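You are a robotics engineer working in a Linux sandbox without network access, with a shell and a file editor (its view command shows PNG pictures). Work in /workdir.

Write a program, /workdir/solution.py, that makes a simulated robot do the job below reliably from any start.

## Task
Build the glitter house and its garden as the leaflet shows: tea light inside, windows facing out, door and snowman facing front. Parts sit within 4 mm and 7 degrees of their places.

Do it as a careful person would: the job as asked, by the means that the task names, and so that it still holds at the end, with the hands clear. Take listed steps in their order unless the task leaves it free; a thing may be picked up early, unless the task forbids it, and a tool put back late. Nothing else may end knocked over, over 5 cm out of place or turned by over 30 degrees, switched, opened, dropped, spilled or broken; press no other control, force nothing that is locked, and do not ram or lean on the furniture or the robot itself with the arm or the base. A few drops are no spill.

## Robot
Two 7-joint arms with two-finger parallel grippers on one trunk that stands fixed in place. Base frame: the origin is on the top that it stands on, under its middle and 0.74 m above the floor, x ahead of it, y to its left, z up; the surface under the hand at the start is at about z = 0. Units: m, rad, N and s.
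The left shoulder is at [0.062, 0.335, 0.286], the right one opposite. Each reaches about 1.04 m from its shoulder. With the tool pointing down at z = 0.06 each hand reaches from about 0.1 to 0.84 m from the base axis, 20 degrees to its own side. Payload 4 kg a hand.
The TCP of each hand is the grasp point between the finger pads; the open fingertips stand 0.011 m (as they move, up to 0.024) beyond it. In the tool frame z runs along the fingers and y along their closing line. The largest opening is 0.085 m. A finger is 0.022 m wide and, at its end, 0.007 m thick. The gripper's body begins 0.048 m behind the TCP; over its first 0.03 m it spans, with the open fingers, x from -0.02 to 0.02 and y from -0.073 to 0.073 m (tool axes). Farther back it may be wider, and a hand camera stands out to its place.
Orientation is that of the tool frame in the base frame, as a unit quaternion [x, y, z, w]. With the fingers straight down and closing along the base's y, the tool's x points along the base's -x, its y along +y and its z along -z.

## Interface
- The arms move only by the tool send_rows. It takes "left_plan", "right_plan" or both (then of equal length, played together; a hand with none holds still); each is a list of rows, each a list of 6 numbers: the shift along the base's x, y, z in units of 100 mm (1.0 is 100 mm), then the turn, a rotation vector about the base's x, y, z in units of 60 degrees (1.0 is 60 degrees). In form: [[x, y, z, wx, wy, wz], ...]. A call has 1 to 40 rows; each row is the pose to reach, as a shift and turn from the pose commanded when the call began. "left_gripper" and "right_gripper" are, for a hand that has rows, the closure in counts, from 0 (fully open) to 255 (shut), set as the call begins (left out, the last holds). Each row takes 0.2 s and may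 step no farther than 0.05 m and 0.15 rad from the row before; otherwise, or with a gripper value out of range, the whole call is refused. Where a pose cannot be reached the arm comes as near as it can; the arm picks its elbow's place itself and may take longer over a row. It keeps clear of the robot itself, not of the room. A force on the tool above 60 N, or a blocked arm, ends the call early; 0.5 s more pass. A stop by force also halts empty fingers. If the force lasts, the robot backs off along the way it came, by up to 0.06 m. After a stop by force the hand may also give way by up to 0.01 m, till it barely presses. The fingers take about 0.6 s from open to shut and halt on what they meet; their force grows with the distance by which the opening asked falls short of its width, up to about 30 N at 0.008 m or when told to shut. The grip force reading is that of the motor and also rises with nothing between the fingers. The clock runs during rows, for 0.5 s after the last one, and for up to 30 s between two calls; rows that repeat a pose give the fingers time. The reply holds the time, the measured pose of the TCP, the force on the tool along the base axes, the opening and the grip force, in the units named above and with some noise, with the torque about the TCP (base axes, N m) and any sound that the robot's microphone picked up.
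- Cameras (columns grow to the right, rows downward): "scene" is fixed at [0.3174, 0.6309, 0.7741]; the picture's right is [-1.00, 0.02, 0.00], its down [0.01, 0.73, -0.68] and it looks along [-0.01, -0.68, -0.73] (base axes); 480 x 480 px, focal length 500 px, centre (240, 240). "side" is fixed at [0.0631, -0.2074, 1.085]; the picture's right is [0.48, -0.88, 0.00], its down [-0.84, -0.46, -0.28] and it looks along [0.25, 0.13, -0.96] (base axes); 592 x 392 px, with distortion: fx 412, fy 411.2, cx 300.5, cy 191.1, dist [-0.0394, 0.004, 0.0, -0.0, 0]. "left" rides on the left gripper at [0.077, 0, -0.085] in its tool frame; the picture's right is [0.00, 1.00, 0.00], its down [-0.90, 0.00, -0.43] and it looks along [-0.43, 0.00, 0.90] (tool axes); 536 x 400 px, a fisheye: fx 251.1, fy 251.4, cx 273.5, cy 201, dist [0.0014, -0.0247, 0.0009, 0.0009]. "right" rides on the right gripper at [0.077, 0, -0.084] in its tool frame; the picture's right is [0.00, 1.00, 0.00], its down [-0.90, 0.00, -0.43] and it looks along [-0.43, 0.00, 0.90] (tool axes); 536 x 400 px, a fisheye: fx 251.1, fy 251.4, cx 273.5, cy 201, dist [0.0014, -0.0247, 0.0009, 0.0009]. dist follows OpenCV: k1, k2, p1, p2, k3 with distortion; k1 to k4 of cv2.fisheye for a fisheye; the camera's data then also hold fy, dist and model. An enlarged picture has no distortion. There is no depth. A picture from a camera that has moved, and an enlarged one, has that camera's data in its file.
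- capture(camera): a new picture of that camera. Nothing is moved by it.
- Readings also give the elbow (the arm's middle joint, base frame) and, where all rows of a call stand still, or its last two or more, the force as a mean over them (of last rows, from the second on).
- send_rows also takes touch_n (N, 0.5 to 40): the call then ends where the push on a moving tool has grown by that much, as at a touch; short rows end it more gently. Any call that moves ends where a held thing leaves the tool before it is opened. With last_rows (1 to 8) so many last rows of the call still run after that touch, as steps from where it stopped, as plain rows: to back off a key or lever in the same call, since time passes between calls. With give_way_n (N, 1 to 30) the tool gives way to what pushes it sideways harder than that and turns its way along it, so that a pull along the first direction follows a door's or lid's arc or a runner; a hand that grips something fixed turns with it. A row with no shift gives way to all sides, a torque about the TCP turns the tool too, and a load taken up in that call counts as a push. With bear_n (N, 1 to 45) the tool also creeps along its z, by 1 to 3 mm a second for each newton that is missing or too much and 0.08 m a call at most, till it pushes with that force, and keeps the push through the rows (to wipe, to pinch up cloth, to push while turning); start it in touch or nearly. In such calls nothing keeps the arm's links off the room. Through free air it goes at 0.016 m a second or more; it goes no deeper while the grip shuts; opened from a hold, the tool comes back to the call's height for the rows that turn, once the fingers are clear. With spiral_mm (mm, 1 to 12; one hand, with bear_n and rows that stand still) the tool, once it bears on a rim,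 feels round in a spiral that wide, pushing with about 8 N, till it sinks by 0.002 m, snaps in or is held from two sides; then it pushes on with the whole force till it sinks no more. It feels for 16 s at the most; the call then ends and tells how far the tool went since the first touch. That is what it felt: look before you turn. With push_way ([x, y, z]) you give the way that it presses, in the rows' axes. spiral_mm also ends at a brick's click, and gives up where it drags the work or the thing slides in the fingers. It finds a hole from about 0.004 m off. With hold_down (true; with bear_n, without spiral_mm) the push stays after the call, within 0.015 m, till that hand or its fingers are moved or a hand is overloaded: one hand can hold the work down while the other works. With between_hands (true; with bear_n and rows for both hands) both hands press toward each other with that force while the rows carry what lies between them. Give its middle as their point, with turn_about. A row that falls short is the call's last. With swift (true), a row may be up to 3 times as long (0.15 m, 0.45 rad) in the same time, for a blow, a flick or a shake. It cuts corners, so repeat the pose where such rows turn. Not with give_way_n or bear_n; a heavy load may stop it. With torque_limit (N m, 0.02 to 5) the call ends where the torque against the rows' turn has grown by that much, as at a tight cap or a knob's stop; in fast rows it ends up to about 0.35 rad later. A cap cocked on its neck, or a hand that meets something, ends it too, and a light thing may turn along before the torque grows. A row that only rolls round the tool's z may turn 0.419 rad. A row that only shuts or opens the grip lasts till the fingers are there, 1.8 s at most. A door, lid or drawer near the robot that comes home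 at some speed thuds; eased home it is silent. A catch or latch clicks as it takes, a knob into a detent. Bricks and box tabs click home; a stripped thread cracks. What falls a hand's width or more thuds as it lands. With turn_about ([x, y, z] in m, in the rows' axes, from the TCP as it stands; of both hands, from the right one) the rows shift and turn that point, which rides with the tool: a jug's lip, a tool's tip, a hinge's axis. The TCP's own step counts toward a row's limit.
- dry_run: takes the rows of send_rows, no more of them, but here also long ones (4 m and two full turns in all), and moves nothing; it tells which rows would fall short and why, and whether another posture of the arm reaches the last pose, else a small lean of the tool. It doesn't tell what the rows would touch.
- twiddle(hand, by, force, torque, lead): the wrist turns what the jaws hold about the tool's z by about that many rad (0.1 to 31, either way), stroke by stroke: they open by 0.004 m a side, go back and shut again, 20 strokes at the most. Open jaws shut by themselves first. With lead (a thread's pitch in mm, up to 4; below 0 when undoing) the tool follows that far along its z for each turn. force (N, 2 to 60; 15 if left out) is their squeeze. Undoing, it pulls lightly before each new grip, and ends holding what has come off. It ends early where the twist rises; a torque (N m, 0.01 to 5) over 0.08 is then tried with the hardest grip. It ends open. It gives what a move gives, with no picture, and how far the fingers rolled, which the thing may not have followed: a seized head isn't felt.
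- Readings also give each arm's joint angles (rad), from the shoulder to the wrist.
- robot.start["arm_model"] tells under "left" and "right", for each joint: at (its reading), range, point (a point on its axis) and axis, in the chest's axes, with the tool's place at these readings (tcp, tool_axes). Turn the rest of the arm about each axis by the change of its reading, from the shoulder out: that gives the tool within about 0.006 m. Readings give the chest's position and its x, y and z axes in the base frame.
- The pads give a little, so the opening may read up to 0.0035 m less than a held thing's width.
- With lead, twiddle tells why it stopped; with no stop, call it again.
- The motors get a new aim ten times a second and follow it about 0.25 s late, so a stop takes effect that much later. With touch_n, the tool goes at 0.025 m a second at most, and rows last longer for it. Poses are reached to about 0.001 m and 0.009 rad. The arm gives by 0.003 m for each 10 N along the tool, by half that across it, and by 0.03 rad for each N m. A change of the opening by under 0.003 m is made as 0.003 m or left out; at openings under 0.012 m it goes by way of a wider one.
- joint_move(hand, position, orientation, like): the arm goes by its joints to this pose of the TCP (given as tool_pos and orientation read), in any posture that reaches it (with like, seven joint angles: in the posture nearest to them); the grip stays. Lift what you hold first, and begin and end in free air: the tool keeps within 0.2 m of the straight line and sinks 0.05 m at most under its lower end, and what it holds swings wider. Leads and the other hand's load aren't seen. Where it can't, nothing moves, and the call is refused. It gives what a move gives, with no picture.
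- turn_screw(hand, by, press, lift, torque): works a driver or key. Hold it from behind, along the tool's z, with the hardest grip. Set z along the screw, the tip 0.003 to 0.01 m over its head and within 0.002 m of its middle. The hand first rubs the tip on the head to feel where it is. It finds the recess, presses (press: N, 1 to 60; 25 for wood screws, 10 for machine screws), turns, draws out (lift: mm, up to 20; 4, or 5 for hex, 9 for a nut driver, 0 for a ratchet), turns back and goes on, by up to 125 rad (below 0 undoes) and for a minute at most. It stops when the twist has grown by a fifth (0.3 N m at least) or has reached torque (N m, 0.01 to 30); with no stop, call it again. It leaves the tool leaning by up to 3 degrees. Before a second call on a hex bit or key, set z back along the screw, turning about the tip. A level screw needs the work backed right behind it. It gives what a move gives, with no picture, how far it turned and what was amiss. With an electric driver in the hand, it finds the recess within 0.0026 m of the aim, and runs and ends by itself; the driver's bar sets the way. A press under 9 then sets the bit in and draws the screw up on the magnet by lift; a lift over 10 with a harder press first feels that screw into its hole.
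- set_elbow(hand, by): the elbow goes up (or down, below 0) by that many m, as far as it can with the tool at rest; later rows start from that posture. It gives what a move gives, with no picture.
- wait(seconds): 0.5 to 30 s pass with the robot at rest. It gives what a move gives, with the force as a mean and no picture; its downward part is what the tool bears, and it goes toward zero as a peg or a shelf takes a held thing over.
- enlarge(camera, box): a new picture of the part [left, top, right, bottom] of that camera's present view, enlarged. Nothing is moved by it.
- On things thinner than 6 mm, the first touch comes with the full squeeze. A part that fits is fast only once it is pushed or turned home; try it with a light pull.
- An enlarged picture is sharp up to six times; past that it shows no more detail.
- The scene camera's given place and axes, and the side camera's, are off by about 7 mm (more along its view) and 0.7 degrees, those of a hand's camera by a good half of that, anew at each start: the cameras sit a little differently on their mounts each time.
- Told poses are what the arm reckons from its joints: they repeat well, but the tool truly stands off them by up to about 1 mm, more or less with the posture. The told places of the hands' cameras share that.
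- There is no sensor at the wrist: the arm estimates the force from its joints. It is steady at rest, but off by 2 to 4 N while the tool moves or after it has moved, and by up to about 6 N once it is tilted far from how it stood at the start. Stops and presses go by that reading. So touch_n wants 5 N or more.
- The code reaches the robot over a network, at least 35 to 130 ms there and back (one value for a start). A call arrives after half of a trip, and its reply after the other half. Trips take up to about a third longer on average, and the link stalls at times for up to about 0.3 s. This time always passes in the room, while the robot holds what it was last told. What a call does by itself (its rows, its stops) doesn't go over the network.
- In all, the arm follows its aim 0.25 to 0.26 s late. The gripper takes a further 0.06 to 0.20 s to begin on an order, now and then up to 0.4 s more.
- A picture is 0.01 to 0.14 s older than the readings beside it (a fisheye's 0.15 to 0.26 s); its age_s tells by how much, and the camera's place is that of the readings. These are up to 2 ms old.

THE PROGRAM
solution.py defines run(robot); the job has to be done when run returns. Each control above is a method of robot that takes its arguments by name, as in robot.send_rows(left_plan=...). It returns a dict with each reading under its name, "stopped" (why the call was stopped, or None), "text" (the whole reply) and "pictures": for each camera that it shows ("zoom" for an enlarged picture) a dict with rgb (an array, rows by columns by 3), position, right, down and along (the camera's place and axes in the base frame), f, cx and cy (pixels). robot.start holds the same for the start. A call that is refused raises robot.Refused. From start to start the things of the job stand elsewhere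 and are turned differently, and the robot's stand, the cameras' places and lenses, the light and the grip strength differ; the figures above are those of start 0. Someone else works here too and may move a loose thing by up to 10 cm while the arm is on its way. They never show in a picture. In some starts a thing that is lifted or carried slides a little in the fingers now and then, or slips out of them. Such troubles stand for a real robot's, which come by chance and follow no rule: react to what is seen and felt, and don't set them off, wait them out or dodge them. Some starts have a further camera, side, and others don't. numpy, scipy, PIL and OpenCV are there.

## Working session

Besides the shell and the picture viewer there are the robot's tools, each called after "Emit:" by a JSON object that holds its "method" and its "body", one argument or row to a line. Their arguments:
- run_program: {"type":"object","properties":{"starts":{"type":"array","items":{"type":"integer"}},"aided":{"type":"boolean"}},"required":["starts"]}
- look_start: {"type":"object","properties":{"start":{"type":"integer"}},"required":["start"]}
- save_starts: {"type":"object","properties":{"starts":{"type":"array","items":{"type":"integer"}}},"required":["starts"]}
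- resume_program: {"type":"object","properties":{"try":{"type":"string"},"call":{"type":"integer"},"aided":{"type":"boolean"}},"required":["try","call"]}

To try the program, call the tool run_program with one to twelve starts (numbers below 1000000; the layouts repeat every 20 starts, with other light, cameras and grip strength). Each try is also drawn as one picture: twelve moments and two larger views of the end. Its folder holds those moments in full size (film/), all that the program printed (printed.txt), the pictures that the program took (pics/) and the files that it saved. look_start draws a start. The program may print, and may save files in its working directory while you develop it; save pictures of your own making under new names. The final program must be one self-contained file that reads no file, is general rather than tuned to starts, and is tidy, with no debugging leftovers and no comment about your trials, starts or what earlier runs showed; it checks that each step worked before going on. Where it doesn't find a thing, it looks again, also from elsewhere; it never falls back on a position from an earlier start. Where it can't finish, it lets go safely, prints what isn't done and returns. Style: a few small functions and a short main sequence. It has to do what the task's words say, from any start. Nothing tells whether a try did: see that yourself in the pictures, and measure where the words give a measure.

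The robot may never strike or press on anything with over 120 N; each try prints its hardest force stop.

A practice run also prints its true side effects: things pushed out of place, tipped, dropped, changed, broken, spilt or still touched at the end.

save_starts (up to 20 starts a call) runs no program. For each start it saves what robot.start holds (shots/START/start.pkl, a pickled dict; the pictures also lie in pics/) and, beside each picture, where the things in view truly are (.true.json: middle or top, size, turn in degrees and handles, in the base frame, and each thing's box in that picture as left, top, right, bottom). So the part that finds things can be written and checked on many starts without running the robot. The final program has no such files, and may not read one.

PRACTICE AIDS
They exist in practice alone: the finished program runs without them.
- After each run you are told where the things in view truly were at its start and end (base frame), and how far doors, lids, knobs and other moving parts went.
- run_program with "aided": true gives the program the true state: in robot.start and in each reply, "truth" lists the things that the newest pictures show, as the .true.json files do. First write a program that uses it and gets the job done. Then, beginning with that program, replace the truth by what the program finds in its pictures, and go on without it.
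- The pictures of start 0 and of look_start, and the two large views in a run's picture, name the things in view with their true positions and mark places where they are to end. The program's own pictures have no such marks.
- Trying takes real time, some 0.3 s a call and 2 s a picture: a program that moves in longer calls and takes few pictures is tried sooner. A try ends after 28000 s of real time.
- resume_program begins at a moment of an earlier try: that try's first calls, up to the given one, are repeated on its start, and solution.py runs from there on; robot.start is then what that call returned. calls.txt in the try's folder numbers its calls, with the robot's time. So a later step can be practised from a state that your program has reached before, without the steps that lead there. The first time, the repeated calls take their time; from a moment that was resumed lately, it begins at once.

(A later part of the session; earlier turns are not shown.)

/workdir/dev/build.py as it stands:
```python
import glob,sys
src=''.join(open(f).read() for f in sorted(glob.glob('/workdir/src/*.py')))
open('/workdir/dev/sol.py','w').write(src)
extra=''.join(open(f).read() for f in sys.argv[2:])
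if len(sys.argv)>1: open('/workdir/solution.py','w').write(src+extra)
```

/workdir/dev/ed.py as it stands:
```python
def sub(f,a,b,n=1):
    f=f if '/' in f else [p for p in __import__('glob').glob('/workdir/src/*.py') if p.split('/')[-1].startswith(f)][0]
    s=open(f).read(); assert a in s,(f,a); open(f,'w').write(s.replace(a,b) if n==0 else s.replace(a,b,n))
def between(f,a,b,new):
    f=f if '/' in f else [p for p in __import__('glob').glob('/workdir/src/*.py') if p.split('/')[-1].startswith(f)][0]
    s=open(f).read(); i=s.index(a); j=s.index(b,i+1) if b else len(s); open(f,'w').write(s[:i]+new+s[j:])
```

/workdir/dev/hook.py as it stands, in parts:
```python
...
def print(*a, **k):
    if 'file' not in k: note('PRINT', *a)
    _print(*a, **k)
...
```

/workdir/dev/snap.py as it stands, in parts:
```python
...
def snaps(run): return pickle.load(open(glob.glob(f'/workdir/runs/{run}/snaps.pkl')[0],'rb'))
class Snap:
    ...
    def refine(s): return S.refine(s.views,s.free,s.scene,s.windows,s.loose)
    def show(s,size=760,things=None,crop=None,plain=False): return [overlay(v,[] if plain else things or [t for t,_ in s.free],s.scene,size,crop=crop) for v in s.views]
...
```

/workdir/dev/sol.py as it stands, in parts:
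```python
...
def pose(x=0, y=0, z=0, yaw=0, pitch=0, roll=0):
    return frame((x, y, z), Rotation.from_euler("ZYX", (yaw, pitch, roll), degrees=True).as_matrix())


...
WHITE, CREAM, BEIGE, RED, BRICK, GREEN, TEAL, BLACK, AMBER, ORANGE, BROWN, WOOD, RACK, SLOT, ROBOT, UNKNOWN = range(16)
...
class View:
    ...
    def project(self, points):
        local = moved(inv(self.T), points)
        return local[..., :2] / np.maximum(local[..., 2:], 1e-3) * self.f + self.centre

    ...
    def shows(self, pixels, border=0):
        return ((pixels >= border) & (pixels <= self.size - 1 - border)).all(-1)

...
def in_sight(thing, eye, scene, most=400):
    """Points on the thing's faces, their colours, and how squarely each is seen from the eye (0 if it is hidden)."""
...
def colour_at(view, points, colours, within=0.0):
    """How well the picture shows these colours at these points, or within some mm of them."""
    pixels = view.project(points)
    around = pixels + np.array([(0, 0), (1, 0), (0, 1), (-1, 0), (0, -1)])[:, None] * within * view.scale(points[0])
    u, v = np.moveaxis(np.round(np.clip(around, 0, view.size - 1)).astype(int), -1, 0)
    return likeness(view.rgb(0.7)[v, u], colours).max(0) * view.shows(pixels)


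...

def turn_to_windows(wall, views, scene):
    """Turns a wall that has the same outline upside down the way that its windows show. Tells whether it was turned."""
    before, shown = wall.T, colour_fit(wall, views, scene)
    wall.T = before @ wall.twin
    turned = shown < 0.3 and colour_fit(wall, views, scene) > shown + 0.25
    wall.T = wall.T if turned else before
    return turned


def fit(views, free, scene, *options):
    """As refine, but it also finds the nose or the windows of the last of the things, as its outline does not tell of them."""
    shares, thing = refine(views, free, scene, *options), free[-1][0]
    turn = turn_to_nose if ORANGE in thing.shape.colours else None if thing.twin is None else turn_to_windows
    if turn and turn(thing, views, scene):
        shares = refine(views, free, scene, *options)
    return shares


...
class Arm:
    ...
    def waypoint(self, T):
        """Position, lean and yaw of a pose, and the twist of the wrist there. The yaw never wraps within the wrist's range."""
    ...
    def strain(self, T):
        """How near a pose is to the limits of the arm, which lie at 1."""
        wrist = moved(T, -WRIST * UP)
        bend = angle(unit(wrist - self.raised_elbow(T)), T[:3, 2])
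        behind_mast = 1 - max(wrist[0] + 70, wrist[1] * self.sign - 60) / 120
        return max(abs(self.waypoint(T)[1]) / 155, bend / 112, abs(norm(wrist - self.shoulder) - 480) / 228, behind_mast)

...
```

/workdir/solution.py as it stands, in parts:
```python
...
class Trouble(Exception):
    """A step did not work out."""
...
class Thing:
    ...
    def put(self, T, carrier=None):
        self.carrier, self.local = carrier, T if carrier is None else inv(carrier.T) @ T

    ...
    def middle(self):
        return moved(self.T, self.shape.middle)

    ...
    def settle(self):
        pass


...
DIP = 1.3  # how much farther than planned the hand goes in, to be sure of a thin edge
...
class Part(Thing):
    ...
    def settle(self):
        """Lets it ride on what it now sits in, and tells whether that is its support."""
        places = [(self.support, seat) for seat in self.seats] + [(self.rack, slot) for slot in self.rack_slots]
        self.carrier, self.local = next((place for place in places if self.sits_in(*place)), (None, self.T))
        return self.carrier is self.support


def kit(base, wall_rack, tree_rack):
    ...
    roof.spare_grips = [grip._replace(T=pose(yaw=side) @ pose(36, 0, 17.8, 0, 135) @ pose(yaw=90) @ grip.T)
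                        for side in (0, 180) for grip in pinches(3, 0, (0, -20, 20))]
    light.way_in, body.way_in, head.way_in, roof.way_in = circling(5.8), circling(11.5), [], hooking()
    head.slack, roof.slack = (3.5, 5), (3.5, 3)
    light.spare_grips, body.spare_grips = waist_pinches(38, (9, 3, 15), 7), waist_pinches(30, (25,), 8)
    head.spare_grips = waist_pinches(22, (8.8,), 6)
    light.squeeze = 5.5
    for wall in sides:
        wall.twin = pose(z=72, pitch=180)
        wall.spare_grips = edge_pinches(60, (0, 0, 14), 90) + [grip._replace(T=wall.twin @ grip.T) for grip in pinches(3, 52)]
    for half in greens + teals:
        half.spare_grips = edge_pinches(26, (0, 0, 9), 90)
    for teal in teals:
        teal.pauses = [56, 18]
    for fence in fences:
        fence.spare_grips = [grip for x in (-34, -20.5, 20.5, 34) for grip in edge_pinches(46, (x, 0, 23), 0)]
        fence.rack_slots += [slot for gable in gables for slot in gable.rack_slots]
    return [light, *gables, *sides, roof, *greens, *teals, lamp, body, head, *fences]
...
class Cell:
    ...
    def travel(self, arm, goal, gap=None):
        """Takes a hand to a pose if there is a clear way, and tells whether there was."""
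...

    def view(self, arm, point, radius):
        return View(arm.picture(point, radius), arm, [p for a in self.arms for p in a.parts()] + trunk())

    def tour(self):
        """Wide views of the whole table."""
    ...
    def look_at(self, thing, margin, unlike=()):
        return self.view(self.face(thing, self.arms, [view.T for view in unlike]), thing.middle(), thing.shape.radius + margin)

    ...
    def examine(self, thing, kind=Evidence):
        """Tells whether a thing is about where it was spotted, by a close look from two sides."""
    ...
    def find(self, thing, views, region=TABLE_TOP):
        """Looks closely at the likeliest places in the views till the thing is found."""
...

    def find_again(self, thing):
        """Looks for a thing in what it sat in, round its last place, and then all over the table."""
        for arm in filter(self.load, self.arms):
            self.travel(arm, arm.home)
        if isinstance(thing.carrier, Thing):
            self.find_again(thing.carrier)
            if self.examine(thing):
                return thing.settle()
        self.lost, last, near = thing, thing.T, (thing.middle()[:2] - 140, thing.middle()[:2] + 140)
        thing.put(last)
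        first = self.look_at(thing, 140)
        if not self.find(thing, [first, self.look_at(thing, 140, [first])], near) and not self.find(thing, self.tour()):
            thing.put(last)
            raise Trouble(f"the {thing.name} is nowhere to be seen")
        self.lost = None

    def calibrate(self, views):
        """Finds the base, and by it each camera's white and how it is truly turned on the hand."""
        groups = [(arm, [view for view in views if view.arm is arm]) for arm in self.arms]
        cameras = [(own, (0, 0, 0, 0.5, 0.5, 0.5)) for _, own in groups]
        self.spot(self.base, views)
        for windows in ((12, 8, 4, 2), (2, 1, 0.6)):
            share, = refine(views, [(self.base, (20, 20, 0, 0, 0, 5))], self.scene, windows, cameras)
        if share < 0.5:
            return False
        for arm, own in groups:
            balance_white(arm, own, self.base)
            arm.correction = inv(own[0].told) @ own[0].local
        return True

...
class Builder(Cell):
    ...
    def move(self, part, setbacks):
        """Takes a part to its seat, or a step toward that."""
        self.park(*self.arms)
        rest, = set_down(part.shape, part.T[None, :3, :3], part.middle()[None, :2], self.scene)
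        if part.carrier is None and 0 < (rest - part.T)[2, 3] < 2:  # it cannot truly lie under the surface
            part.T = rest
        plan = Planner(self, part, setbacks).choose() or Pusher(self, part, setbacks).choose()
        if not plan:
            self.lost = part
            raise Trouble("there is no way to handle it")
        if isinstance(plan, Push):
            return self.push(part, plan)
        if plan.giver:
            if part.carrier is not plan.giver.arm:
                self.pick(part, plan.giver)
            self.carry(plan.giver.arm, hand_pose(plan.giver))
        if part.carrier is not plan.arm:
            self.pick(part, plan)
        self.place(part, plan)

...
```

```bash
cd /workdir/dev; cat > _e.py <<'EOF'
from ed import *
between('c','def turn_to_windows','def fit(','''def windows_shown(wall, views, scene):
    """By how many of the points at which the wall's windows should show they do so, rather than not."""
    votes = 0
    for view in views:
        points, colours, weights = in_sight(wall, view.T[:3, 3], scene + view.robot_parts)
        votes += (weights * (colours == AMBER) * view.shows(view.project(points))) @ (colour_at(view, points, AMBER, 1.0) - 0.5)
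    return votes


def turn_to_windows(wall, views, scene):
    """Turns a loose wall that has the same outline upside down the way that its windows show. Tells whether it was turned."""
    if isinstance(wall.carrier, Thing):
        return False
    before, shown = wall.T, windows_shown(wall, views, scene)
    wall.T = before @ wall.twin
    turned = windows_shown(wall, views, scene) > max(shown, 0) + 6
    wall.T = wall.T if turned else before
    return turned


''')
sub('d','''        return max(abs(self.waypoint(T)[1]) / 155, bend / 112, abs(norm(wrist - self.shoulder) - 480) / 228, behind_mast)''',
'''        past_table = (max(abs(wrist[1]), abs(T[1, 3])) - 700) / 120
        return max(abs(self.waypoint(T)[1]) / 155, bend / 112, abs(norm(wrist - self.shoulder) - 480) / 228, behind_mast, past_table)''')
EOF
python3 _e.py; python3 build.py; cat > twin_test.py <<'EOF'
from snap import *
import glob,os
rows=[]
for d in sorted(glob.glob('/workdir/runs/0[345]*/snaps.pkl'))[::-1]:
    run=d.split('/')[-2]
    if not (run.startswith('052') or run.startswith('037')): continue
    for k,q in enumerate(snaps(run)):
        n=q['free'][-1][0]
        if n in('left wall','right wall') and q['label'] in('measure','inspect','check','examine'):
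            s=Snap(run,k); w=s.by[n]
            if q['label']!='inspect': s.refine()
            a=S.windows_shown(w,s.views,s.scene); w.T=w.T@S.pose(z=72,pitch=180); b=S.windows_shown(w,s.views,s.scene)
            rows.append((b-max(a,0),run,k,q['label'],round(a,1),round(b,1)))
    snaps.cache_clear()
rows.sort(reverse=True); print(len(rows))
for r in rows[:14]: print(r[1:])
EOF
timeout 560 python3 twin_test.py
```

```text
408
('052_start227', 54, 'examine', np.float64(-52.6), np.float64(49.9))
('052_start220', 46, 'measure', np.float64(-33.5), np.float64(49.6))
('052_start238', 56, 'check', np.float64(0.0), np.float64(0.0))
('052_start238', 51, 'check', np.float64(0.0), np.float64(0.0))
('052_start238', 49, 'measure', np.float64(0.0), np.float64(0.0))
('052_start238', 48, 'measure', np.float64(0.0), np.float64(0.0))
('052_start238', 47, 'measure', np.float64(0.0), np.float64(0.0))
('052_start238', 46, 'measure', np.float64(0.0), np.float64(0.0))
('052_start238', 45, 'measure', np.float64(0.0), np.float64(0.0))
('052_start238', 42, 'check', np.float64(0.0), np.float64(0.0))
('052_start238', 40, 'examine', np.float64(0.0), np.float64(0.0))
('052_start238', 39, 'examine', np.float64(0.0), np.float64(0.0))
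('052_start238', 37, 'check', np.float64(0.0), np.float64(0.0))
('052_start234', 36, 'check', np.float64(0.0), np.float64(0.0))
```

```bash
cd /workdir; grep -n "DIP\b" src/*.py | head -3; grep -n "def fingertip" -A6 src/*.py; for r in 052_start223 052_start230; do echo == $r; grep -n "choose \(HANDOVER \[\)\?\(left\|right\) wall" -A7 runs/$r/log.txt | grep -v "dry:" | cut -c1-190 | sed -n 1,60p; done
```

```text
src/b_models.py:122:DIP = 1.3  # how much farther than planned the hand goes in, to be sure of a thin edge
src/b_models.py:142:    return [Grip(pose(yaw=side) @ pose(*middle, roll=-90) @ pose(z=depth + deeper - DIP - fingertip(width), yaw=closing + flip),
src/b_models.py:143:                 width, cost, DIP) for side in sides for flip in (0, 180) for deeper, cost in ((7, 0), (3, 8), (0, 25))]
src/b_models.py:125:def fingertip(gap):
src/b_models.py-126-    """How far the fingers reach beyond the TCP."""
src/b_models.py-127-    return 24.5 - 57.15 + np.sqrt(57.15 ** 2 - (gap / 2 - 6) ** 2)
src/b_models.py-128-
src/b_models.py-129-
src/b_models.py-130-def pinches(width, lowest, across=(0,), leans=range(-45, 46, 15), spins=(0,), at=(0, 0), cost=0):
src/b_models.py-131-    """Poses of the hand on an upright part, with the pads reaching down to the lowest level."""
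== 052_start223
80: 208  439.8 choose left wall left on base lean 0/0 grip [0.0, 0.0, 51.0]
81- 211  443.1 #32 check wall rack 0.71  | left wall 0.96 d[1.8, -0.6, 0.3, 0.0, -0.1, 0.0] true[0.8, -0.3, -0.6] y-91.0/-91 t0/0.1
82- 214  447.8   send_rows left gap 2.8 32.1 F [0.0, 0.9, 1.2] z 71.1  
83- 215  449.4 pick left wall
84- 219  454.9 DROPPED [391.0, 168.1, 159.1]
85- 219  454.9 place RAISED Trouble the held thing left the tool
86- 219  454.9 PRINT left wall: the held thing left the tool
87- 220  456.2   send_rows left gap 0.0 29.5 F [-0.6, 1.4, 0.0] z 159.1  
--
97: 255  543.1 choose left wall right on table lean 0/0 grip [0.0, -11.0, 27.0]
98- 259  571.3 #37 check left wall 0.97 d[-1.2, 0.4, 0.7, 0.1, -0.2, 0.1] true[-0.5, 0.4, -0.3] y179.0/179 t64/63.8
99- 262  576.0   send_rows right gap 60.0 37.7 F [-1.1, 0.0, 1.7] z 30.8  
100- 263  577.6 pick left wall
101- 270  588.3 #38 measure left wall 0.98 d[-0.4, 0.1, -0.6, -0.4, 0.3, 0.2] true[-1.0, -0.1, 0.0] y88.0/88 t64/64.1 seat[-0.2, -38.4, 18.8, -0.2, 0.6, -0.1]
102- 273  590.8 #39 measure left wall 0.98 d[0.2, -0.1, -0.1, 0.0, -0.0, 0.1] true[-0.5, -0.1, -0.1] y89.0/89 t64/63.7 seat[0.1, -7.1, 3.0, 0.2, -0.0, -0.1]
103- 274  593.6   send_rows right gap 60.0 36.6 F [-0.7, 1.8, 1.9] z 31.0  
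104- 275  594.9   send_rows right gap 60.0 37.1 F [-0.7, 1.8, 2.0] z 31.0  
--
110: 287  609.4 choose HANDOVER [left wall right on table lean 0/52 grip [0.0, -11.0, 14.0]] left wall left on base lean 52/0 grip [0.0, 0.0, 51.0]
111- 290  616.8 #42 check left wall 0.88 d[0.2, -0.2, -0.8, 0.2, -0.0, -0.0] true[-1.2, 0.1, -0.4] y89.0/89 t90/89.8
112- 293  622.1   SHORT [0.8 1.1 7.2] 0.4 [ 67.  44.  -7. 101.   8.  35. -79.] 4
113- 293  622.1   send_rows right gap 0.0 26.6 F [0.6, -1.6, 12.1] z 26.9  
114- 295  626.6   SHORT [-0.6 -0.9 -6.7] 0.6 [ 66.  38.  -8.  99.   6.  43. -77.] 6
115- 295  626.6 pick RAISED Lost left wall
116- 301  637.3 spot #43 left wall 0.63 [222.2, 148.0, 1.9, -67.6, -68.7, 69.6]
117- 304  654.4 fit_closely #44 examine left wall 0.91 1v True col 0.92 [222.4, 147.6, 2.1, -69.8, -69.4, 69.2] true[-1.4, 0.4, 0.2] y90.0/90 t90/90.4
--
120: 314  687.3 choose HANDOVER [left wall right on table lean 0/52 grip [0.0, -11.0, 14.0]] left wall left on base lean 52/0 grip [0.0, 0.0, 51.0]
121- 317  694.2 #46 check left wall 0.87 d[-0.5, -0.1, -1.4, 0.6, -0.0, -0.3] true[-1.4, 0.5, -0.3] y90.0/90 t90/89.7
122- 320  699.4   send_rows right gap 0.0 26.2 F [-0.9, -0.1, 2.0] z 26.9 stopped in row 1 (right hand): the held thing left the tool; the commanded pose is now the measured one 
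123- 322  703.3 pick RAISED Lost left wall
124- 329  714.8 spot #47 left wall 0.65 [221.9, 176.1, 1.9, -70.0, -68.6, 70.7]
125- 332  731.1 fit_closely #48 examine left wall 0.98 1v True col 0.95 [221.6, 176.2, 2.4, -69.2, -70.0, 69.8] true[-0.6, 0.3, -0.3] y91.0/91 t90/90.3
126- 338  749.6 fit_closely #49 examine left wall 0.95 2v True col 0.88 [220.6, 176.5, 2.0, -69.3, -69.9, 69.7] true[0.4, -0.1, 0.1] y91.0/91 t90/90.3
127- 338  749.6 find_again left wall
--
133: 357  793.7 choose HANDOVER [left wall right on table lean 0/52 grip [0.0, -11.0, 14.0]] left wall left on base lean 52/0 grip [0.0, 0.0, 51.0]
134- 360  801.4 #51 check left wall 0.90 d[-0.9, -0.1, -1.1, 0.5, -0.0, -0.2] true[-0.7, 0.8, -0.3] y91.0/91 t90/89.7
135- 363  806.8   SHORT [0.9 1.4 6.6] 0.4 [  50.   56.  -42.   88.   44.   53. -106.] 4
136- 363  806.8   send_rows right gap 0.0 26.8 F [0.0, -0.9, 11.6] z 26.6  
137- 365  810.9   SHORT [-1.1 -1.4 -6.4] 0.5 [  49.   52.  -44.   87.   40.   58. -103.] 6
138- 365  810.9 pick RAISED Lost left wall
139- 372  823.4 spot #52 left wall 0.60 [221.4, 205.1, 0.2, -69.4, -67.5, 76.1]
140- 375  843.8 fit_closely #53 examine left wall 0.88 1v True col 0.91 [220.7, 206.5, 2.4, -67.6, -72.4, 72.2] true[-0.8, 0.1, -0.2] y94.0/94 t90/90.2
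--
143: 385  878.0 choose HANDOVER [left wall right on table lean 0/52 grip [0.0, -11.0, 14.0]] left wall left on base lean 52/0 grip [0.0, 0.0, 51.0]
144- 388  885.6 #55 check left wall 0.88 d[-1.4, -0.0, -1.3, 0.6, -0.1, -0.2] true[-1.2, 0.5, -0.2] y94.0/94 t90/89.8
145- 391  890.7   SHORT [0.5 0.7 6.9] 0.6 [  50.   62.  -49.   81.   50.   60. -106.] 4
146- 391  890.7   send_rows right gap 0.0 27.1 F [-1.5, -2.1, 11.4] z 26.5  
147- 393  894.9   SHORT [-0.6 -0.6 -6. ] 0.1 [  50.   57.  -51.   80.   46.   65. -103.] 6
148- 393  894.9 pick RAISED Lost left wall
--
162: 429  986.4 choose HANDOVER [left wall right on table lean 0/52 grip [0.0, -11.0, 14.0]] left wall left on base lean 52/0 grip [0.0, 0.0, 51.0]
163- 432  994.0 #60 check left wall 0.88 d[-1.8, 0.4, -1.6, 0.3, -0.1, -0.3] true[-1.4, 0.7, 0.5] y99.0/99 t90/89.7
164- 435  998.4   send_rows right gap 60.0 36.6 F [-1.0, -0.7, 2.7] z 19.6  
165- 436 1000.0 pick left wall
166- 443 1016.1 #61 check left wall 0.96 d[0.3, 1.0, -0.1, -0.1, 0.3, 0.2] true[0.1, -0.9, 1.4] y30.0/30 t53/52.4
167- 446 1020.8   send_rows left gap 2.8 31.9 F [-0.4, -0.2, 5.3] z 300.1  
168- 451 1031.8   joint_move right gap 72.0 0.0 F [-1.6, 0.0, 0.0] z 330.6  
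169- 452 1033.3 pick left wall
== 052_start230
143: 379  900.2 choose left wall left on base lean 15/15 grip [0.0, 0.0, 53.0]
144- 382  904.0 #49 check wall rack 0.76  | left wall 0.97 d[0.9, 0.1, 0.3, 0.2, -0.1, 0.0] true[-0.3, -0.4, -0.4] y-85.0/-85 t0/0.3
145- 385  908.8   send_rows left gap 2.8 28.9 F [0.9, 0.5, 3.0] z 72.5  
146- 386  910.4 pick left wall
147- 390  915.7 DROPPED [377.9, 197.3, 154.1]
148- 390  915.7 place RAISED Trouble the held thing left the tool
149- 390  915.7 PRINT left wall: the held thing left the tool
150- 391  917.0   send_rows left gap 0.0 27.6 F [1.2, -0.2, 0.4] z 154.1  
--
159: 423 1016.5 choose left wall left on table lean 0/0 grip [-7.0, -11.0, 36.0]
160- 426 1049.9 #54 check left wall 0.98 d[-0.1, 0.2, -0.6, 0.2, 0.0, 0.1] true[0.2, -0.6, -0.1] y-123.0/-123 t90/89.8
161- 429 1054.3   send_rows left gap 72.1 34.1 F [-0.1, 0.6, 1.8] z 35.2  
162- 430 1055.9 pick left wall
163- 437 1068.1 #55 measure left wall 0.99 d[0.9, -0.1, -0.4, -0.1, -0.1, 0.2] true[0.1, -1.0, 0.7] y177.0/177 t90/90.2 seat[5.6, -42.6, -0.9, -0.2, -0.3, 0.3]
164- 440 1070.4 #56 measure left wall 0.99 d[-0.4, -0.2, -0.4, 0.0, 0.0, 0.1] true[-0.1, -1.2, 1.1] y176.0/176 t90/89.9 seat[0.5, -7.4, -0.2, 0.0, 0.2, -0.0]
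165- 441 1072.3   send_rows left gap 72.1 33.6 F [0.5, -0.3, 3.2] z 18.0  
166- 442 1073.7   send_rows left gap 72.1 33.8 F [0.4, -0.3, 3.2] z 18.3  
--
171: 454 1086.0 choose HANDOVER [left wall left on table lean 0/45 grip [0.0, -11.0, 14.0]] left wall right on base lean 45/0 grip [0.0, 0.0, 51.0]
172- 458 1095.2 #59 check left wall 0.98 d[-0.9, 0.4, 0.1, 0.1, -0.1, -0.2] true[-0.8, -0.9, 0.7] y177.0/177 t90/89.9
173- 461 1100.0   send_rows left gap 0.0 27.7 F [-0.2, -0.3, 2.3] z 26.9 stopped in row 1 (left hand): the held thing left the tool; the commanded pose is now the measured one 
174- 463 1104.0 pick RAISED Lost left wall
175- 469 1114.7 spot #60 left wall 0.62 [129.2, -87.3, 1.3, -5.8, -126.1, 123.7]
176- 472 1130.2 fit_closely #61 examine left wall 0.88 1v True col 0.75 [128.2, -87.0, 0.4, -4.7, -124.8, 125.5] true[0.5, -0.1, 1.3] y176.0/176 t90/89.7
177- 476 1142.8 fit_closely #62 examine left wall 0.93 2v True col 0.83 [128.7, -86.6, 1.4, -4.8, -125.1, 125.2] true[0.0, -0.5, 0.6] y176.0/176 t90/90.0
178- 476 1142.8 find_again left wall
179: 481 1160.3 choose HANDOVER [left wall left on table lean 0/45 grip [0.0, -11.0, 14.0]] left wall right on base lean 45/0 grip [0.0, 0.0, 51.0]
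180- 485 1169.6 #63 check left wall 0.98 d[-0.3, 0.3, -0.3, 0.0, -0.1, -0.2] true[-0.3, -0.7, 0.7] y176.0/176 t90/89.9
181- 488 1174.3   send_rows left gap 59.8 33.6 F [-0.2, -0.5, 0.8] z 19.1  
182- 489 1175.8 pick left wall
183- 495 1186.0 #64 check left wall 0.63 d[-0.5, -0.8, 0.4, -2.3, -0.1, -1.8] true[-0.3, -1.6, -0.1] y179.0/179 t51/47.3
184- 498 1192.2   send_rows right gap 2.8 28.9 F [2.4, -1.7, 0.2] z 301.0  
185- 504 1205.0 pick left wall
186- 507 1208.4 #65 check base 0.81 d[2.3, -0.9, 0.0, 0.0, 0.0, 0.2] true[0.2, 1.6, -0.5] y-89.0/-89 t0/0.1
--
201: 534 1245.7 choose right wall left on base lean 0/0 grip [0.0, 0.0, 51.0]
202- 538 1253.7 #72 check wall rack 0.70  | right wall 0.92 d[0.5, 1.0, 0.2, -0.0, -0.1, 0.2] true[-0.2, 0.7, -0.6] y-85.0/-85 t0/0.1
203- 541 1258.4   send_rows left gap 2.8 28.3 F [2.1, 1.5, 2.4] z 71.4  
204- 542 1259.9 pick right wall
205- 545 1264.5   send_rows left gap 11.9 0.1 F [-0.4, 0.3, 1.9] z 234.7  ['heard: thud']
206- 546 1266.0 DROPPED [419.5, 174.8, 234.7]
207- 546 1266.0 place RAISED Trouble the held thing left the tool
208- 546 1266.0 PRINT right wall: the held thing left the tool
--
220: 578 1354.0 choose right wall left on table lean 3/3 grip [-33.0, -8.0, 36.0]
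221- 581 1387.3 #77 check right wall 0.99 d[0.0, -0.3, -0.2, 0.1, -0.1, 0.0] true[-0.1, -1.0, -0.5] y-95.0/-95 t93/93.2
222- 584 1392.0   send_rows left gap 72.1 33.5 F [1.6, -0.5, 2.1] z 38.1  
223- 585 1393.5 pick right wall
224- 587 1395.3   send_rows left gap 0.0 2.4 F [0.2, -1.5, 1.8] z 149.5 stopped in row 5 (left hand): the held thing left the tool; the commanded pose is now the measured one 
225- 587 1395.3 place RAISED Trouble stopped in row 5 (left hand): the held thing left the tool; the commanded pose is now the measured one
226- 587 1395.3 PRINT right wall: stopped in row 5 (left hand): the held thing left the tool; the commanded pose is now the measured one
227- 588 1396.6   send_rows left gap 0.0 25.1 F [-0.1, -1.6, 1.6] z 149.4  
--
237: 614 1484.4 choose right wall left on table lean 0/0 grip [0.0, -10.0, 40.0]
238- 617 1519.2 #82 check right wall 0.98 d[-0.2, 0.4, -0.1, -0.0, 0.0, -0.0] true[0.6, -0.8, 0.5] y-93.0/-93 t114/113.6
239- 620 1523.7   send_rows left gap 59.8 33.5 F [1.1, -0.8, 1.1] z 30.5  
240- 621 1525.2 pick right wall
241- 623 1530.6   send_rows left gap 0.0 27.1 F [-0.1, 0.7, 0.8] z 200.4 stopped in row 22 (left hand): the held thing left the tool; the commanded pose is now the measured one ['heard: thud
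242- 623 1530.6 place RAISED Trouble stopped in row 22 (left hand): the held thing left the tool; the commanded pose is now the measured one
243- 623 1530.6 PRINT right wall: stopped in row 22 (left hand): the held thing left the tool; the commanded pose is now the measured one
```

```bash
cd /workdir; grep -n "force" runs/052_*/log.txt | cut -c1-260 | head -20
```

```text
runs/052_start227/log.txt:51: 137  278.6   send_rows left gap 3.0 37.1 F [-0.1, 0.9, 1.7] z 123.5 stopped in row 29 (left hand): the force on the tool changed by as much as was asked; the commanded pose now lies on the row's line, as far along as the tool got 
runs/052_start230/log.txt:256: 662 1641.0   send_rows right gap 0.0 23.3 F [1.9, 0.0, 4.3] z 27.2 stopped in row 2 (right hand): the force on the tool passed its limit at 79 N (the readings are from after the stop); the commanded pose is now the measured one 
```

```bash
cd /workdir/dev; cat > _e.py <<'EOF'
from ed import *
sub('b','''                 width, cost, DIP) for side in sides''','''                 width, cost, 2 * DIP) for side in sides''')
sub('b','''        wall.twin = pose(z=72, pitch=180)
''','''        wall.twin, wall.squeeze = pose(z=72, pitch=180), 10
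''')
between('f','    def find_again(','    def calibrate(','''    def find_again(self, thing):
        """Looks for a thing in what it sat in, round its last place, and then all over the table."""
        self.withdraw_loads()
        if isinstance(thing.carrier, Thing):
            self.find_again(thing.carrier)
            if self.examine(thing):
                return thing.settle()
        self.lost, last, near = thing, thing.T, (thing.middle()[:2] - 140, thing.middle()[:2] + 140)
        thing.put(last)
        first = self.look_at(thing, 140)
        try:
            if not self.find(thing, [first, self.look_at(thing, 140, [first])], near) and not self.find(thing, self.tour()):
                raise Trouble(f"the {thing.name} is nowhere to be seen")
        except Trouble:
            thing.put(last)
            raise
        self.lost = None

''')
sub('f','''    def view(self, arm, point, radius):''','''    def withdraw_loads(self):
        for arm in filter(self.load, self.arms):
            self.travel(arm, arm.home)

    def view(self, arm, point, radius):''')
sub('h','''            self.lost = part
            raise Trouble("there is no way to handle it")''','''            self.lost = part
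            self.withdraw_loads()
            raise Trouble("there is no way to handle it")''')
EOF
python3 _e.py; python3 build.py x; cd ..; awk 'length>135' solution.py | wc -l; python3 -m pyflakes solution.py 2>&1 | head; cp solution.py /tmp/solution_053.py; cp -r src /tmp/src_053; cat dev/fakeall.sh; (bash dev/fakeall.sh > /tmp/fakeall.txt &)
```

```text
0
python3.13: No module named pyflakes
export OMP_NUM_THREADS=1 OPENBLAS_NUM_THREADS=1
python3 dev/fake.py ${1:-0 1 2 3 4 5 6 7 8 9} > /tmp/a.txt 2>&1 &
python3 dev/fake.py ${2:-10 11 12 13 14 15 16 17 18 19} > /tmp/b.txt 2>&1; wait; cat /tmp/a.txt /tmp/b.txt
```

```bash
cd /workdir; sed -n 1,174p src/a_geometry.py; sed -n 1,129p src/b_models.py
```

```text
"""Builds the glitter house and its garden in the leaflet's order.

Every thing is modelled as a few convex solids. The hand cameras find the things by matching these models
to their pictures, and grips and paths are chosen by testing a model of the hand against them.
Lengths are in mm, angles in degrees unless said otherwise, poses are 4 x 4 matrices.
"""
import copy
import heapq
import itertools
from collections import Counter, namedtuple
from functools import lru_cache

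import cv2
import numpy as np
from numpy.linalg import inv, norm
from scipy.ndimage import gaussian_filter1d
from scipy.spatial import ConvexHull
from scipy.spatial.transform import Rotation

UP = np.array([0.0, 0.0, 1.0])


class Trouble(Exception):
    """A step did not work out."""


class Stuck(Exception):
    """The job cannot be finished."""


class Lost(Trouble):
    """A thing is not where it was thought to be."""

    def __str__(self):
        return f"the {self.args[0].name} is not seen"


# ---------------------------------------------------------------- geometry

def frame(position, rotation=np.eye(3)):
    T = np.eye(4)
    T[:3, :3], T[:3, 3] = rotation, position
    return T


def pose(x=0, y=0, z=0, yaw=0, pitch=0, roll=0):
    return frame((x, y, z), Rotation.from_euler("ZYX", (yaw, pitch, roll), degrees=True).as_matrix())


def nudge(d):
    """The pose of a shift d[:3] and a rotation vector d[3:]."""
    return frame(d[:3], cv2.Rodrigues(np.radians(d[3:]))[0])


def shifted(T, by):
    return frame(T[:3, 3] + by, T[:3, :3])


def moved(T, points):
    return points @ T[:3, :3].T + T[:3, 3]


def unit(v):
    return v / (norm(v, axis=-1, keepdims=True) + 1e-12)


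def angle(a, b):
    return np.degrees(np.arccos(np.clip(np.sum(a * b, axis=-1), -1, 1)))


def turn_between(A, B):
    return np.degrees(Rotation.from_matrix(A[:3, :3].T @ B[:3, :3]).magnitude())


def yaw_of(T):
    return np.degrees(np.arctan2(T[1, 0], T[0, 0]))


def box(xs, ys, zs):
    return np.array(list(itertools.product(xs, ys, zs)), float)


def plate(outline, ys=(-1.5, 1.5)):
    return np.array([(x, y, z) for x, z in outline for y in ys], float)


def lathe(profile, sides=18, at=(0, 0)):
    turns = np.arange(sides) * 2 * np.pi / sides
    return np.array([(at[0] + r * np.cos(t), at[1] + r * np.sin(t), z) for r, z in profile for t in turns])


def mirrored(points):
    return points * (-1, 1, 1)


def rod(a, b, radius):
    along = unit(np.subtract(b, a))
    side = unit(np.cross(along, (0.31, 0.83, 0.46)))
    ring = lathe([(radius, 0)], 10) @ np.array([side, np.cross(along, side), along])
    return np.vstack([ring + a, ring + b])


class Solid:
    """A convex body of one colour, as the planes of its faces."""

    def __init__(self, colour, corners):
        self.colour, self.corners, self.hull = colour, corners, ConvexHull(corners)
        _, first = np.unique(np.round(self.hull.equations, 4), axis=0, return_index=True)
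        self.planes = self.hull.equations[first]
        self.middle = (corners.min(0) + corners.max(0)) / 2
        self.radius = norm(corners - self.middle, axis=1).max()

    def distance(self, points):
        return (points @ self.planes[:, :3].T + self.planes[:, 3]).max(1)

    def pierce(self, origin, rays):
        """Where rays enter each plane and where they leave it."""
        slope = rays @ self.planes[:, :3].T + 1e-12
        reach = -(self.planes[:, :3] @ origin + self.planes[:, 3]) / slope
        return np.where(slope < 0, reach, -np.inf), np.where(slope > 0, reach, np.inf)

    def edge_points(self, spacing):
        """Rows of: point, direction, and the normals of the two faces that meet there."""
        rows, normals = [], self.hull.equations[:, :3]
        for i, corners in enumerate(self.hull.simplices):
            for k, j in enumerate(self.hull.neighbors[i]):
                a, b = self.corners[np.delete(corners, k)]
                if j > i and normals[i] @ normals[j] < 0.9999 and norm(b - a) > 0.5:
                    n = max(1, round(norm(b - a) / spacing))
                    rows += [[*(a + (b - a) * (s + 0.5) / n), *unit(b - a), *normals[i], *normals[j]] for s in range(n)]
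        return np.array(rows)

    def face_points(self, spacing):
        """Rows of: point and normal, spread evenly over the surface."""
        a, b, c = self.corners[self.hull.simplices].transpose(1, 0, 2)
        area = np.cumsum(norm(np.cross(b - a, c - a), axis=1) / 2)
        k = np.arange(max(1, round(area[-1] / spacing ** 2)))
        face = np.searchsorted(area, (k + 0.5) / len(k) * area[-1])
        u, v = np.sqrt(k * 0.7548777 % 1)[:, None], (k * 0.5698403 % 1)[:, None]
        return np.hstack([(1 - u) * a[face] + u * (1 - v) * b[face] + u * v * c[face], self.hull.equations[face, :3]])


class Shape:
    """Solids that make up one thing, less its hollows, with points on its outer faces and edges."""

    def __init__(self, pieces, spacing=None, hollows=()):
        self.solids, self.hollows = ([Solid(colour, corners) for colour, corners in group] for group in (pieces, hollows))
        self.corners = np.vstack([s.corners for s in self.solids])
        self.middle = (self.corners.min(0) + self.corners.max(0)) / 2
        self.radius = norm(self.corners - self.middle, axis=1).max()
        if spacing:
            faces = [self.outside(s.face_points(spacing), s, 0.01) for s in self.solids]
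            self.faces, self.spacing = np.vstack(faces), spacing
            self.colours = np.concatenate([np.full(len(f), s.colour) for f, s in zip(faces, self.solids)])
            self.edges = np.vstack([self.outside(s.edge_points(spacing / 2), s, -0.2) for s in self.solids])
            self.cloud = np.vstack([self.faces[:, :3], self.edges[::2, :3], self.corners])
            for hollow in self.hollows:
                rim = hollow.edge_points(spacing / 3)
                rim = rim[rim[:, 2] > hollow.corners[:, 2].max() - 0.01]
                walls = np.where(rim[:, 8:9] > 0.99, rim[:, 9:], rim[:, 6:9])
                self.edges = np.vstack([self.edges, np.column_stack([rim[:, :6], np.tile(UP, (len(rim), 1)), -walls])])
            self.outline = self.corners[ConvexHull(self.corners).vertices]

    def outside(self, rows, own, margin):
        for solid in self.solids:
            if solid is not own and len(rows):
                rows = rows[solid.distance(rows[:, :3]) > margin]
        return rows

    def distance(self, other, T, limit):
        """The distance, up to a limit, to another shape at the pose T."""
        middle, points = moved(T, other.middle), None
        if norm(middle - self.middle) < self.radius + other.radius + limit:
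            for solid in self.solids:

# ---------------------------------------------------------------- the kit

WHITE, CREAM, BEIGE, RED, BRICK, GREEN, TEAL, BLACK, AMBER, ORANGE, BROWN, WOOD, RACK, SLOT, ROBOT, UNKNOWN = range(16)

BASE_TOP, SLOT_FLOOR, RACK_TOP, RACK_SLOT_FLOOR, NOSE_HEIGHT = 20.0, 7.0, 16.5, 6.0, 7.8
BOARDS = ("base", "wall rack", "tree rack")
WALL_SLOTS = [(-50, y, 90.6, 3.6) for y in (92, 40, -20, -75)] + [(62, y, 60.6, 3.6) for y in (40, 92)]
TREE_SLOTS = [(-68, y, 26.6, 3.6) for y in (-85, -29, 27, 83)] + [(88, -75, 10.6, 10.6)]
GABLE = [(-45, 0), (45, 0), (45, 74), (0, 119), (-45, 74)]


def cavities(slots, floor, top, colours):
    """The chamfers and shafts of slots, which are given by their middles and sizes."""
    def cavity(x, y, dx, dy, *levels):
        return np.vstack([box((x - dx / 2 - wider, x + dx / 2 + wider), (y - dy / 2 - wider, y + dy / 2 + wider), (z,))
                          for wider, z in levels])

    return ([(colours[0], cavity(*slot, (0, top - 1.2), (1.2, top))) for slot in slots]
            + [(colours[1], cavity(*slot, (0, floor), (0, top - 1.2))) for slot in slots])


def board_size(board):
    """Half its length and width, and its height."""
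    return board.shape.solids[0].corners.max(0)


def rack_shape(slots):
    return Shape([(RACK, box((-110, 110), (-110, 110), (0, RACK_TOP)))], 5, cavities(slots, RACK_SLOT_FLOOR, RACK_TOP, (RACK, BROWN)))


def leaflet_shape():
    return Shape([(CREAM, np.array([(x, y, z) for x in (-212, 212) for y, z in ((0, 0), (148, 257), (200, 0))]))], 10)


def tray_shape():
    sides = [box((-135, 135), (112, 115), (0, 52)), box((132, 135), (-115, 115), (0, 52))]
    return Shape([(CREAM, p) for side in sides for p in (side, side * (-1, -1, 1))]
                 + [(CREAM, box((-132, 132), (-112, 112), (0, 4))), (RED, lathe([(80, 4), (70, 35), (30, 55)], 24))], 8)


def base_shape():
    slots = [(0, -2, 90.6, 3.6), (0, 66, 90.6, 3.6), (-42.5, 32, 3.6, 60.6), (42.5, 32, 3.6, 60.6),
             (-100, 40, 26.6, 3.6), (-100, 40, 3.6, 26.6), (100, 34, 26.6, 3.6), (100, 34, 3.6, 26.6),
             (-78, -70, 90.6, 3.6), (78, -70, 90.6, 3.6), (-72, -30, 8.6, 8.6), (68, -28, 10.6, 10.6)]
    stones = [(BEIGE, lathe([(8, 20), (8, 20.3)], 10, at)) for at in ((3, -18), (-3, -36), (3, -54), (-3, -72))]
    ring = WHITE, lathe([(23.1, 20), (23.1, 25.8)], 24, (0, 32))
    shape = Shape([(WHITE, box((-140, 140), (-85, 85), (0, BASE_TOP))), ring, *stones], 5,
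                  cavities(slots, SLOT_FLOOR, BASE_TOP, (WHITE, SLOT)))
    shape.edges = shape.edges[shape.edges[:, 2] > BASE_TOP - 1.5]  # the sides take on the table's colour, which blurs the lower edges
    return shape


def painted(colour, xs, zs, layer):
    return colour, box(xs, (-1.5 - 0.02 * layer, -1.48 - 0.02 * layer), zs)


def wall_shape(outline, windows, extras=()):
    panes = [painted(colour, (x - 9 + rim, x + 9 - rim), (z - 11 + rim, z + 11 - rim), 1 + rim / 2)
             for x, z in windows for colour, rim in ((CREAM, 0), (AMBER, 2))]
    return Shape([(CREAM, plate(outline, (-1.48, 1.48))), (RED, plate(outline, (-1.5, -1.48))), (BEIGE, plate(outline, (1.48, 1.5))),
                  *panes, *extras], 3)


def door_wall_shape():
    door = [painted(CREAM, (-12, 12), (13, 55), 1), painted(GREEN, (-10, 10), (15, 53), 2)]
    canopy = WHITE, box((-15, 15), (-9.5, -1.5), (57, 60))
    return wall_shape(GABLE, [(-29.5, 42), (29.5, 42), (0, 86)], [*door, canopy])


def tree_shape(colour, slot_from_top):
    tiers = [(0, 13, 22, 13), (22, 29, 48, 17), (48, 24, 51.7, 22.3), (51.7, 22.3, 74, 12), (74, 18, 102, 5.5)]
    pieces = []
    for z0, w0, z1, w1 in tiers:
        if (z0 > 50) == slot_from_top:
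            half = plate([(1.8, z0), (w0, z0), (w1, z1), (1.8, z1)])
            pieces += [half, mirrored(half)]
        else:
            pieces.append(plate([(-w0, z0), (w0, z0), (w1, z1), (-w1, z1)]))
    return Shape([(colour, p) for p in pieces], 3)


def fence_shape():
    pickets = [plate([(x - 4, 18), (x + 4, 18), (x + 4, 42.8), (x, 47.8), (x - 4, 42.8)]) for x in np.linspace(-41, 41, 7)]
    rails = [box((-45, 45), (-1.5, 1.5), zs) for zs in ((0, 18), (31, 37))]
    return Shape([(BROWN, p) for p in pickets + rails], 3)


def roof_shape():
    slope = plate([(0, 51.5), (51.5, 0), (52, 0), (52, 4), (0, 56)], (-44, 44))
    ribs = [plate([(0, 45.5), (45.5, 0), (51.5, 0), (0, 51.5)], ys) for ys in ((-42, -39), (39, 42))]
    halves = [(WHITE, p) for half in [slope] + ribs for p in (half, mirrored(half))]
    return Shape(halves + [(BRICK, plate([(12, 44), (30, 26), (30, 78), (12, 78)], (-1, 17))),
                           (WHITE, box((11.2, 30.8), (-1.8, 17.8), (78, 80.6)))], 3)


def lamp_shape():
    def square(*levels):
        return np.vstack([box((-h, h), (-h, h), (z,)) for h, z in levels])
    return Shape([(BLACK, square((4.8, 0), (4.8, 26))), (BLACK, lathe([(2.8, 26), (2.8, 66.7)], 12)),
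                  (AMBER, square((7.8, 66.7), (7.8, 84))), (BLACK, square((9.8, 84), (1.6, 93.2)))], 2)


def tea_light_shape():
    return Shape([(CREAM, lathe([(18.3, 0), (19, 0.7), (19, 17.3), (18.3, 18)], 24)),
                  (AMBER, lathe([(2.5, 18), (4.5, 23), (3.8, 29), (1, 37)], 10))], 2)


def body_shape():
    return Shape([(WOOD, lathe([(3, 0), (4, 1), (4, 12.5)], 12)), (WOOD, lathe([(2.5, 40), (2.5, 47), (1.6, 49)], 12)),
                  (CREAM, lathe([(9.5, 12.5), (13.8, 17.5), (15, 25.3), (13.8, 31.5), (9.2, 37.7)])),
                  (RED, lathe([(10.3, 37.7), (9.5, 40)]))], 1.6)


def head_shape():
    return Shape([(CREAM, lathe([(7, 0), (10, 3.5), (11, 8.8), (10.3, 13.3), (7.5, 17)])),
                  (BLACK, lathe([(12, 17), (12, 18.5)])), (BLACK, lathe([(7.5, 18.5), (7.5, 29.8)])),
                  (ORANGE, moved(pose(z=NOSE_HEIGHT, roll=90), lathe([(2, 10.3), (0.2, 17.3)], 8)))], 1.4)


Grip = namedtuple("Grip", "T width cost dip", defaults=[0])
DIP = 1.3  # how much farther than planned the hand goes in, to be sure of a thin edge


def fingertip(gap):
    """How far the fingers reach beyond the TCP."""
    return 24.5 - 57.15 + np.sqrt(57.15 ** 2 - (gap / 2 - 6) ** 2)
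```

```bash
sleep 570; cat /tmp/a.txt /tmp/b.txt | cut -c1-150 | tail -30
```

```text
    right fence:l l15/15 r8.0/5.8 s0.97/0.66 h20 t3
   clock 1124 cpu 67
15 tour 14
    tea light:l l15/15 r8.0/4.4 s0.59/0.44 h11 t4
    roof:r l19/15 r8.0/8.0 s0.53/0.66 h14 t0
    right green :r l15/15 r8.0/8.0 s0.51/0.52 h20 t0
    street lamp:l l15/15 r8.0/4.7 s0.65/0.36 h20 t1
    snowman head:r l30/30 r8.0/8.0 s0.81/0.52 h14 t1
    right fence:r l15/15 r8.0/5.8 s0.76/0.69 h20 t1
   clock 1172 cpu 62
16 tour 14
    tea light:r l15/15 r8.0/4.4 s0.71/0.55 h11 t3
    back wall:l l15/15 r8.0/8.0 s0.55/0.47 h20 t0
    left wall:r l15/15 r8.0/5.1 s0.68/0.49 h86 t1
    roof:r l4/15 r8.0/8.0 s0.55/0.59 h14 t1
    right green :r l15/15 r8.0/8.0 s0.59/0.50 h20 t0
    street lamp:l l15/15 r8.0/3.2 s0.72/0.68 h20 t1
    snowman body:r l45/45 r7.1/5.4 s0.81/0.52 h44 t4
    snowman head:r l15/15 r8.0/8.0 s0.98/0.34 h14 t2
    left fence:l*wall rack l30/30 r8.0/8.0 s0.70/0.43 h17 t2
    left fence:l l15/15 r8.0/2.9 s0.70/0.99 h20 t1
    right fence:l l30/30 r8.0/5.9 s0.74/0.61 h20 t1
   clock 1232 cpu 64
17 tour 14
    tea light:l l46/45 r5.5/3.9 s0.49/0.69 h11 t2
    roof:r l19/15 r8.0/8.0 s0.49/0.37 h14 t1
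    right green :r l15/15 r8.0/8.0 s0.66/0.47 h20 t0
    street lamp:l l15/15 r8.0/4.7 s0.60/0.52 h20 t1
    snowman body:r l45/45 r8.0/5.4 s0.86/0.52 h44 t3
    snowman head:r l15/15 r8.0/8.0 s0.79/0.27 h14 t1
```

```bash
while pgrep -f dev/fake.py >/dev/null; do sleep 5; done; grep -c "clock" /tmp/a.txt /tmp/b.txt; grep "NO PLAN\|Error\|STUCK\|TROUBLE" /tmp/a.txt /tmp/b.txt; grep -h tour /tmp/a.txt /tmp/b.txt | tr '\n' ';'; cd /workdir; cmp solution.py /tmp/solution_053.py; tail -5 solution.py
```

```text
/tmp/a.txt:10
/tmp/b.txt:10
0 tour 14;1 tour 14;2 tour 14;3 tour 14;4 tour 14;5 tour 14;6 tour 14;7 tour 14;8 tour 14;9 tour 14;10 tour 14;11 tour 14;12 tour 14;13 tour 14;14 tour 14;15 tour 14;16 tour 14;17 tour 14;18 tour 14;19 tour 14;    for arm in builder.arms:
        try:
            builder.put_away(arm)
        except Trouble as trouble:
            print(f"The {arm.side} hand is not clear, as {trouble}.")
```

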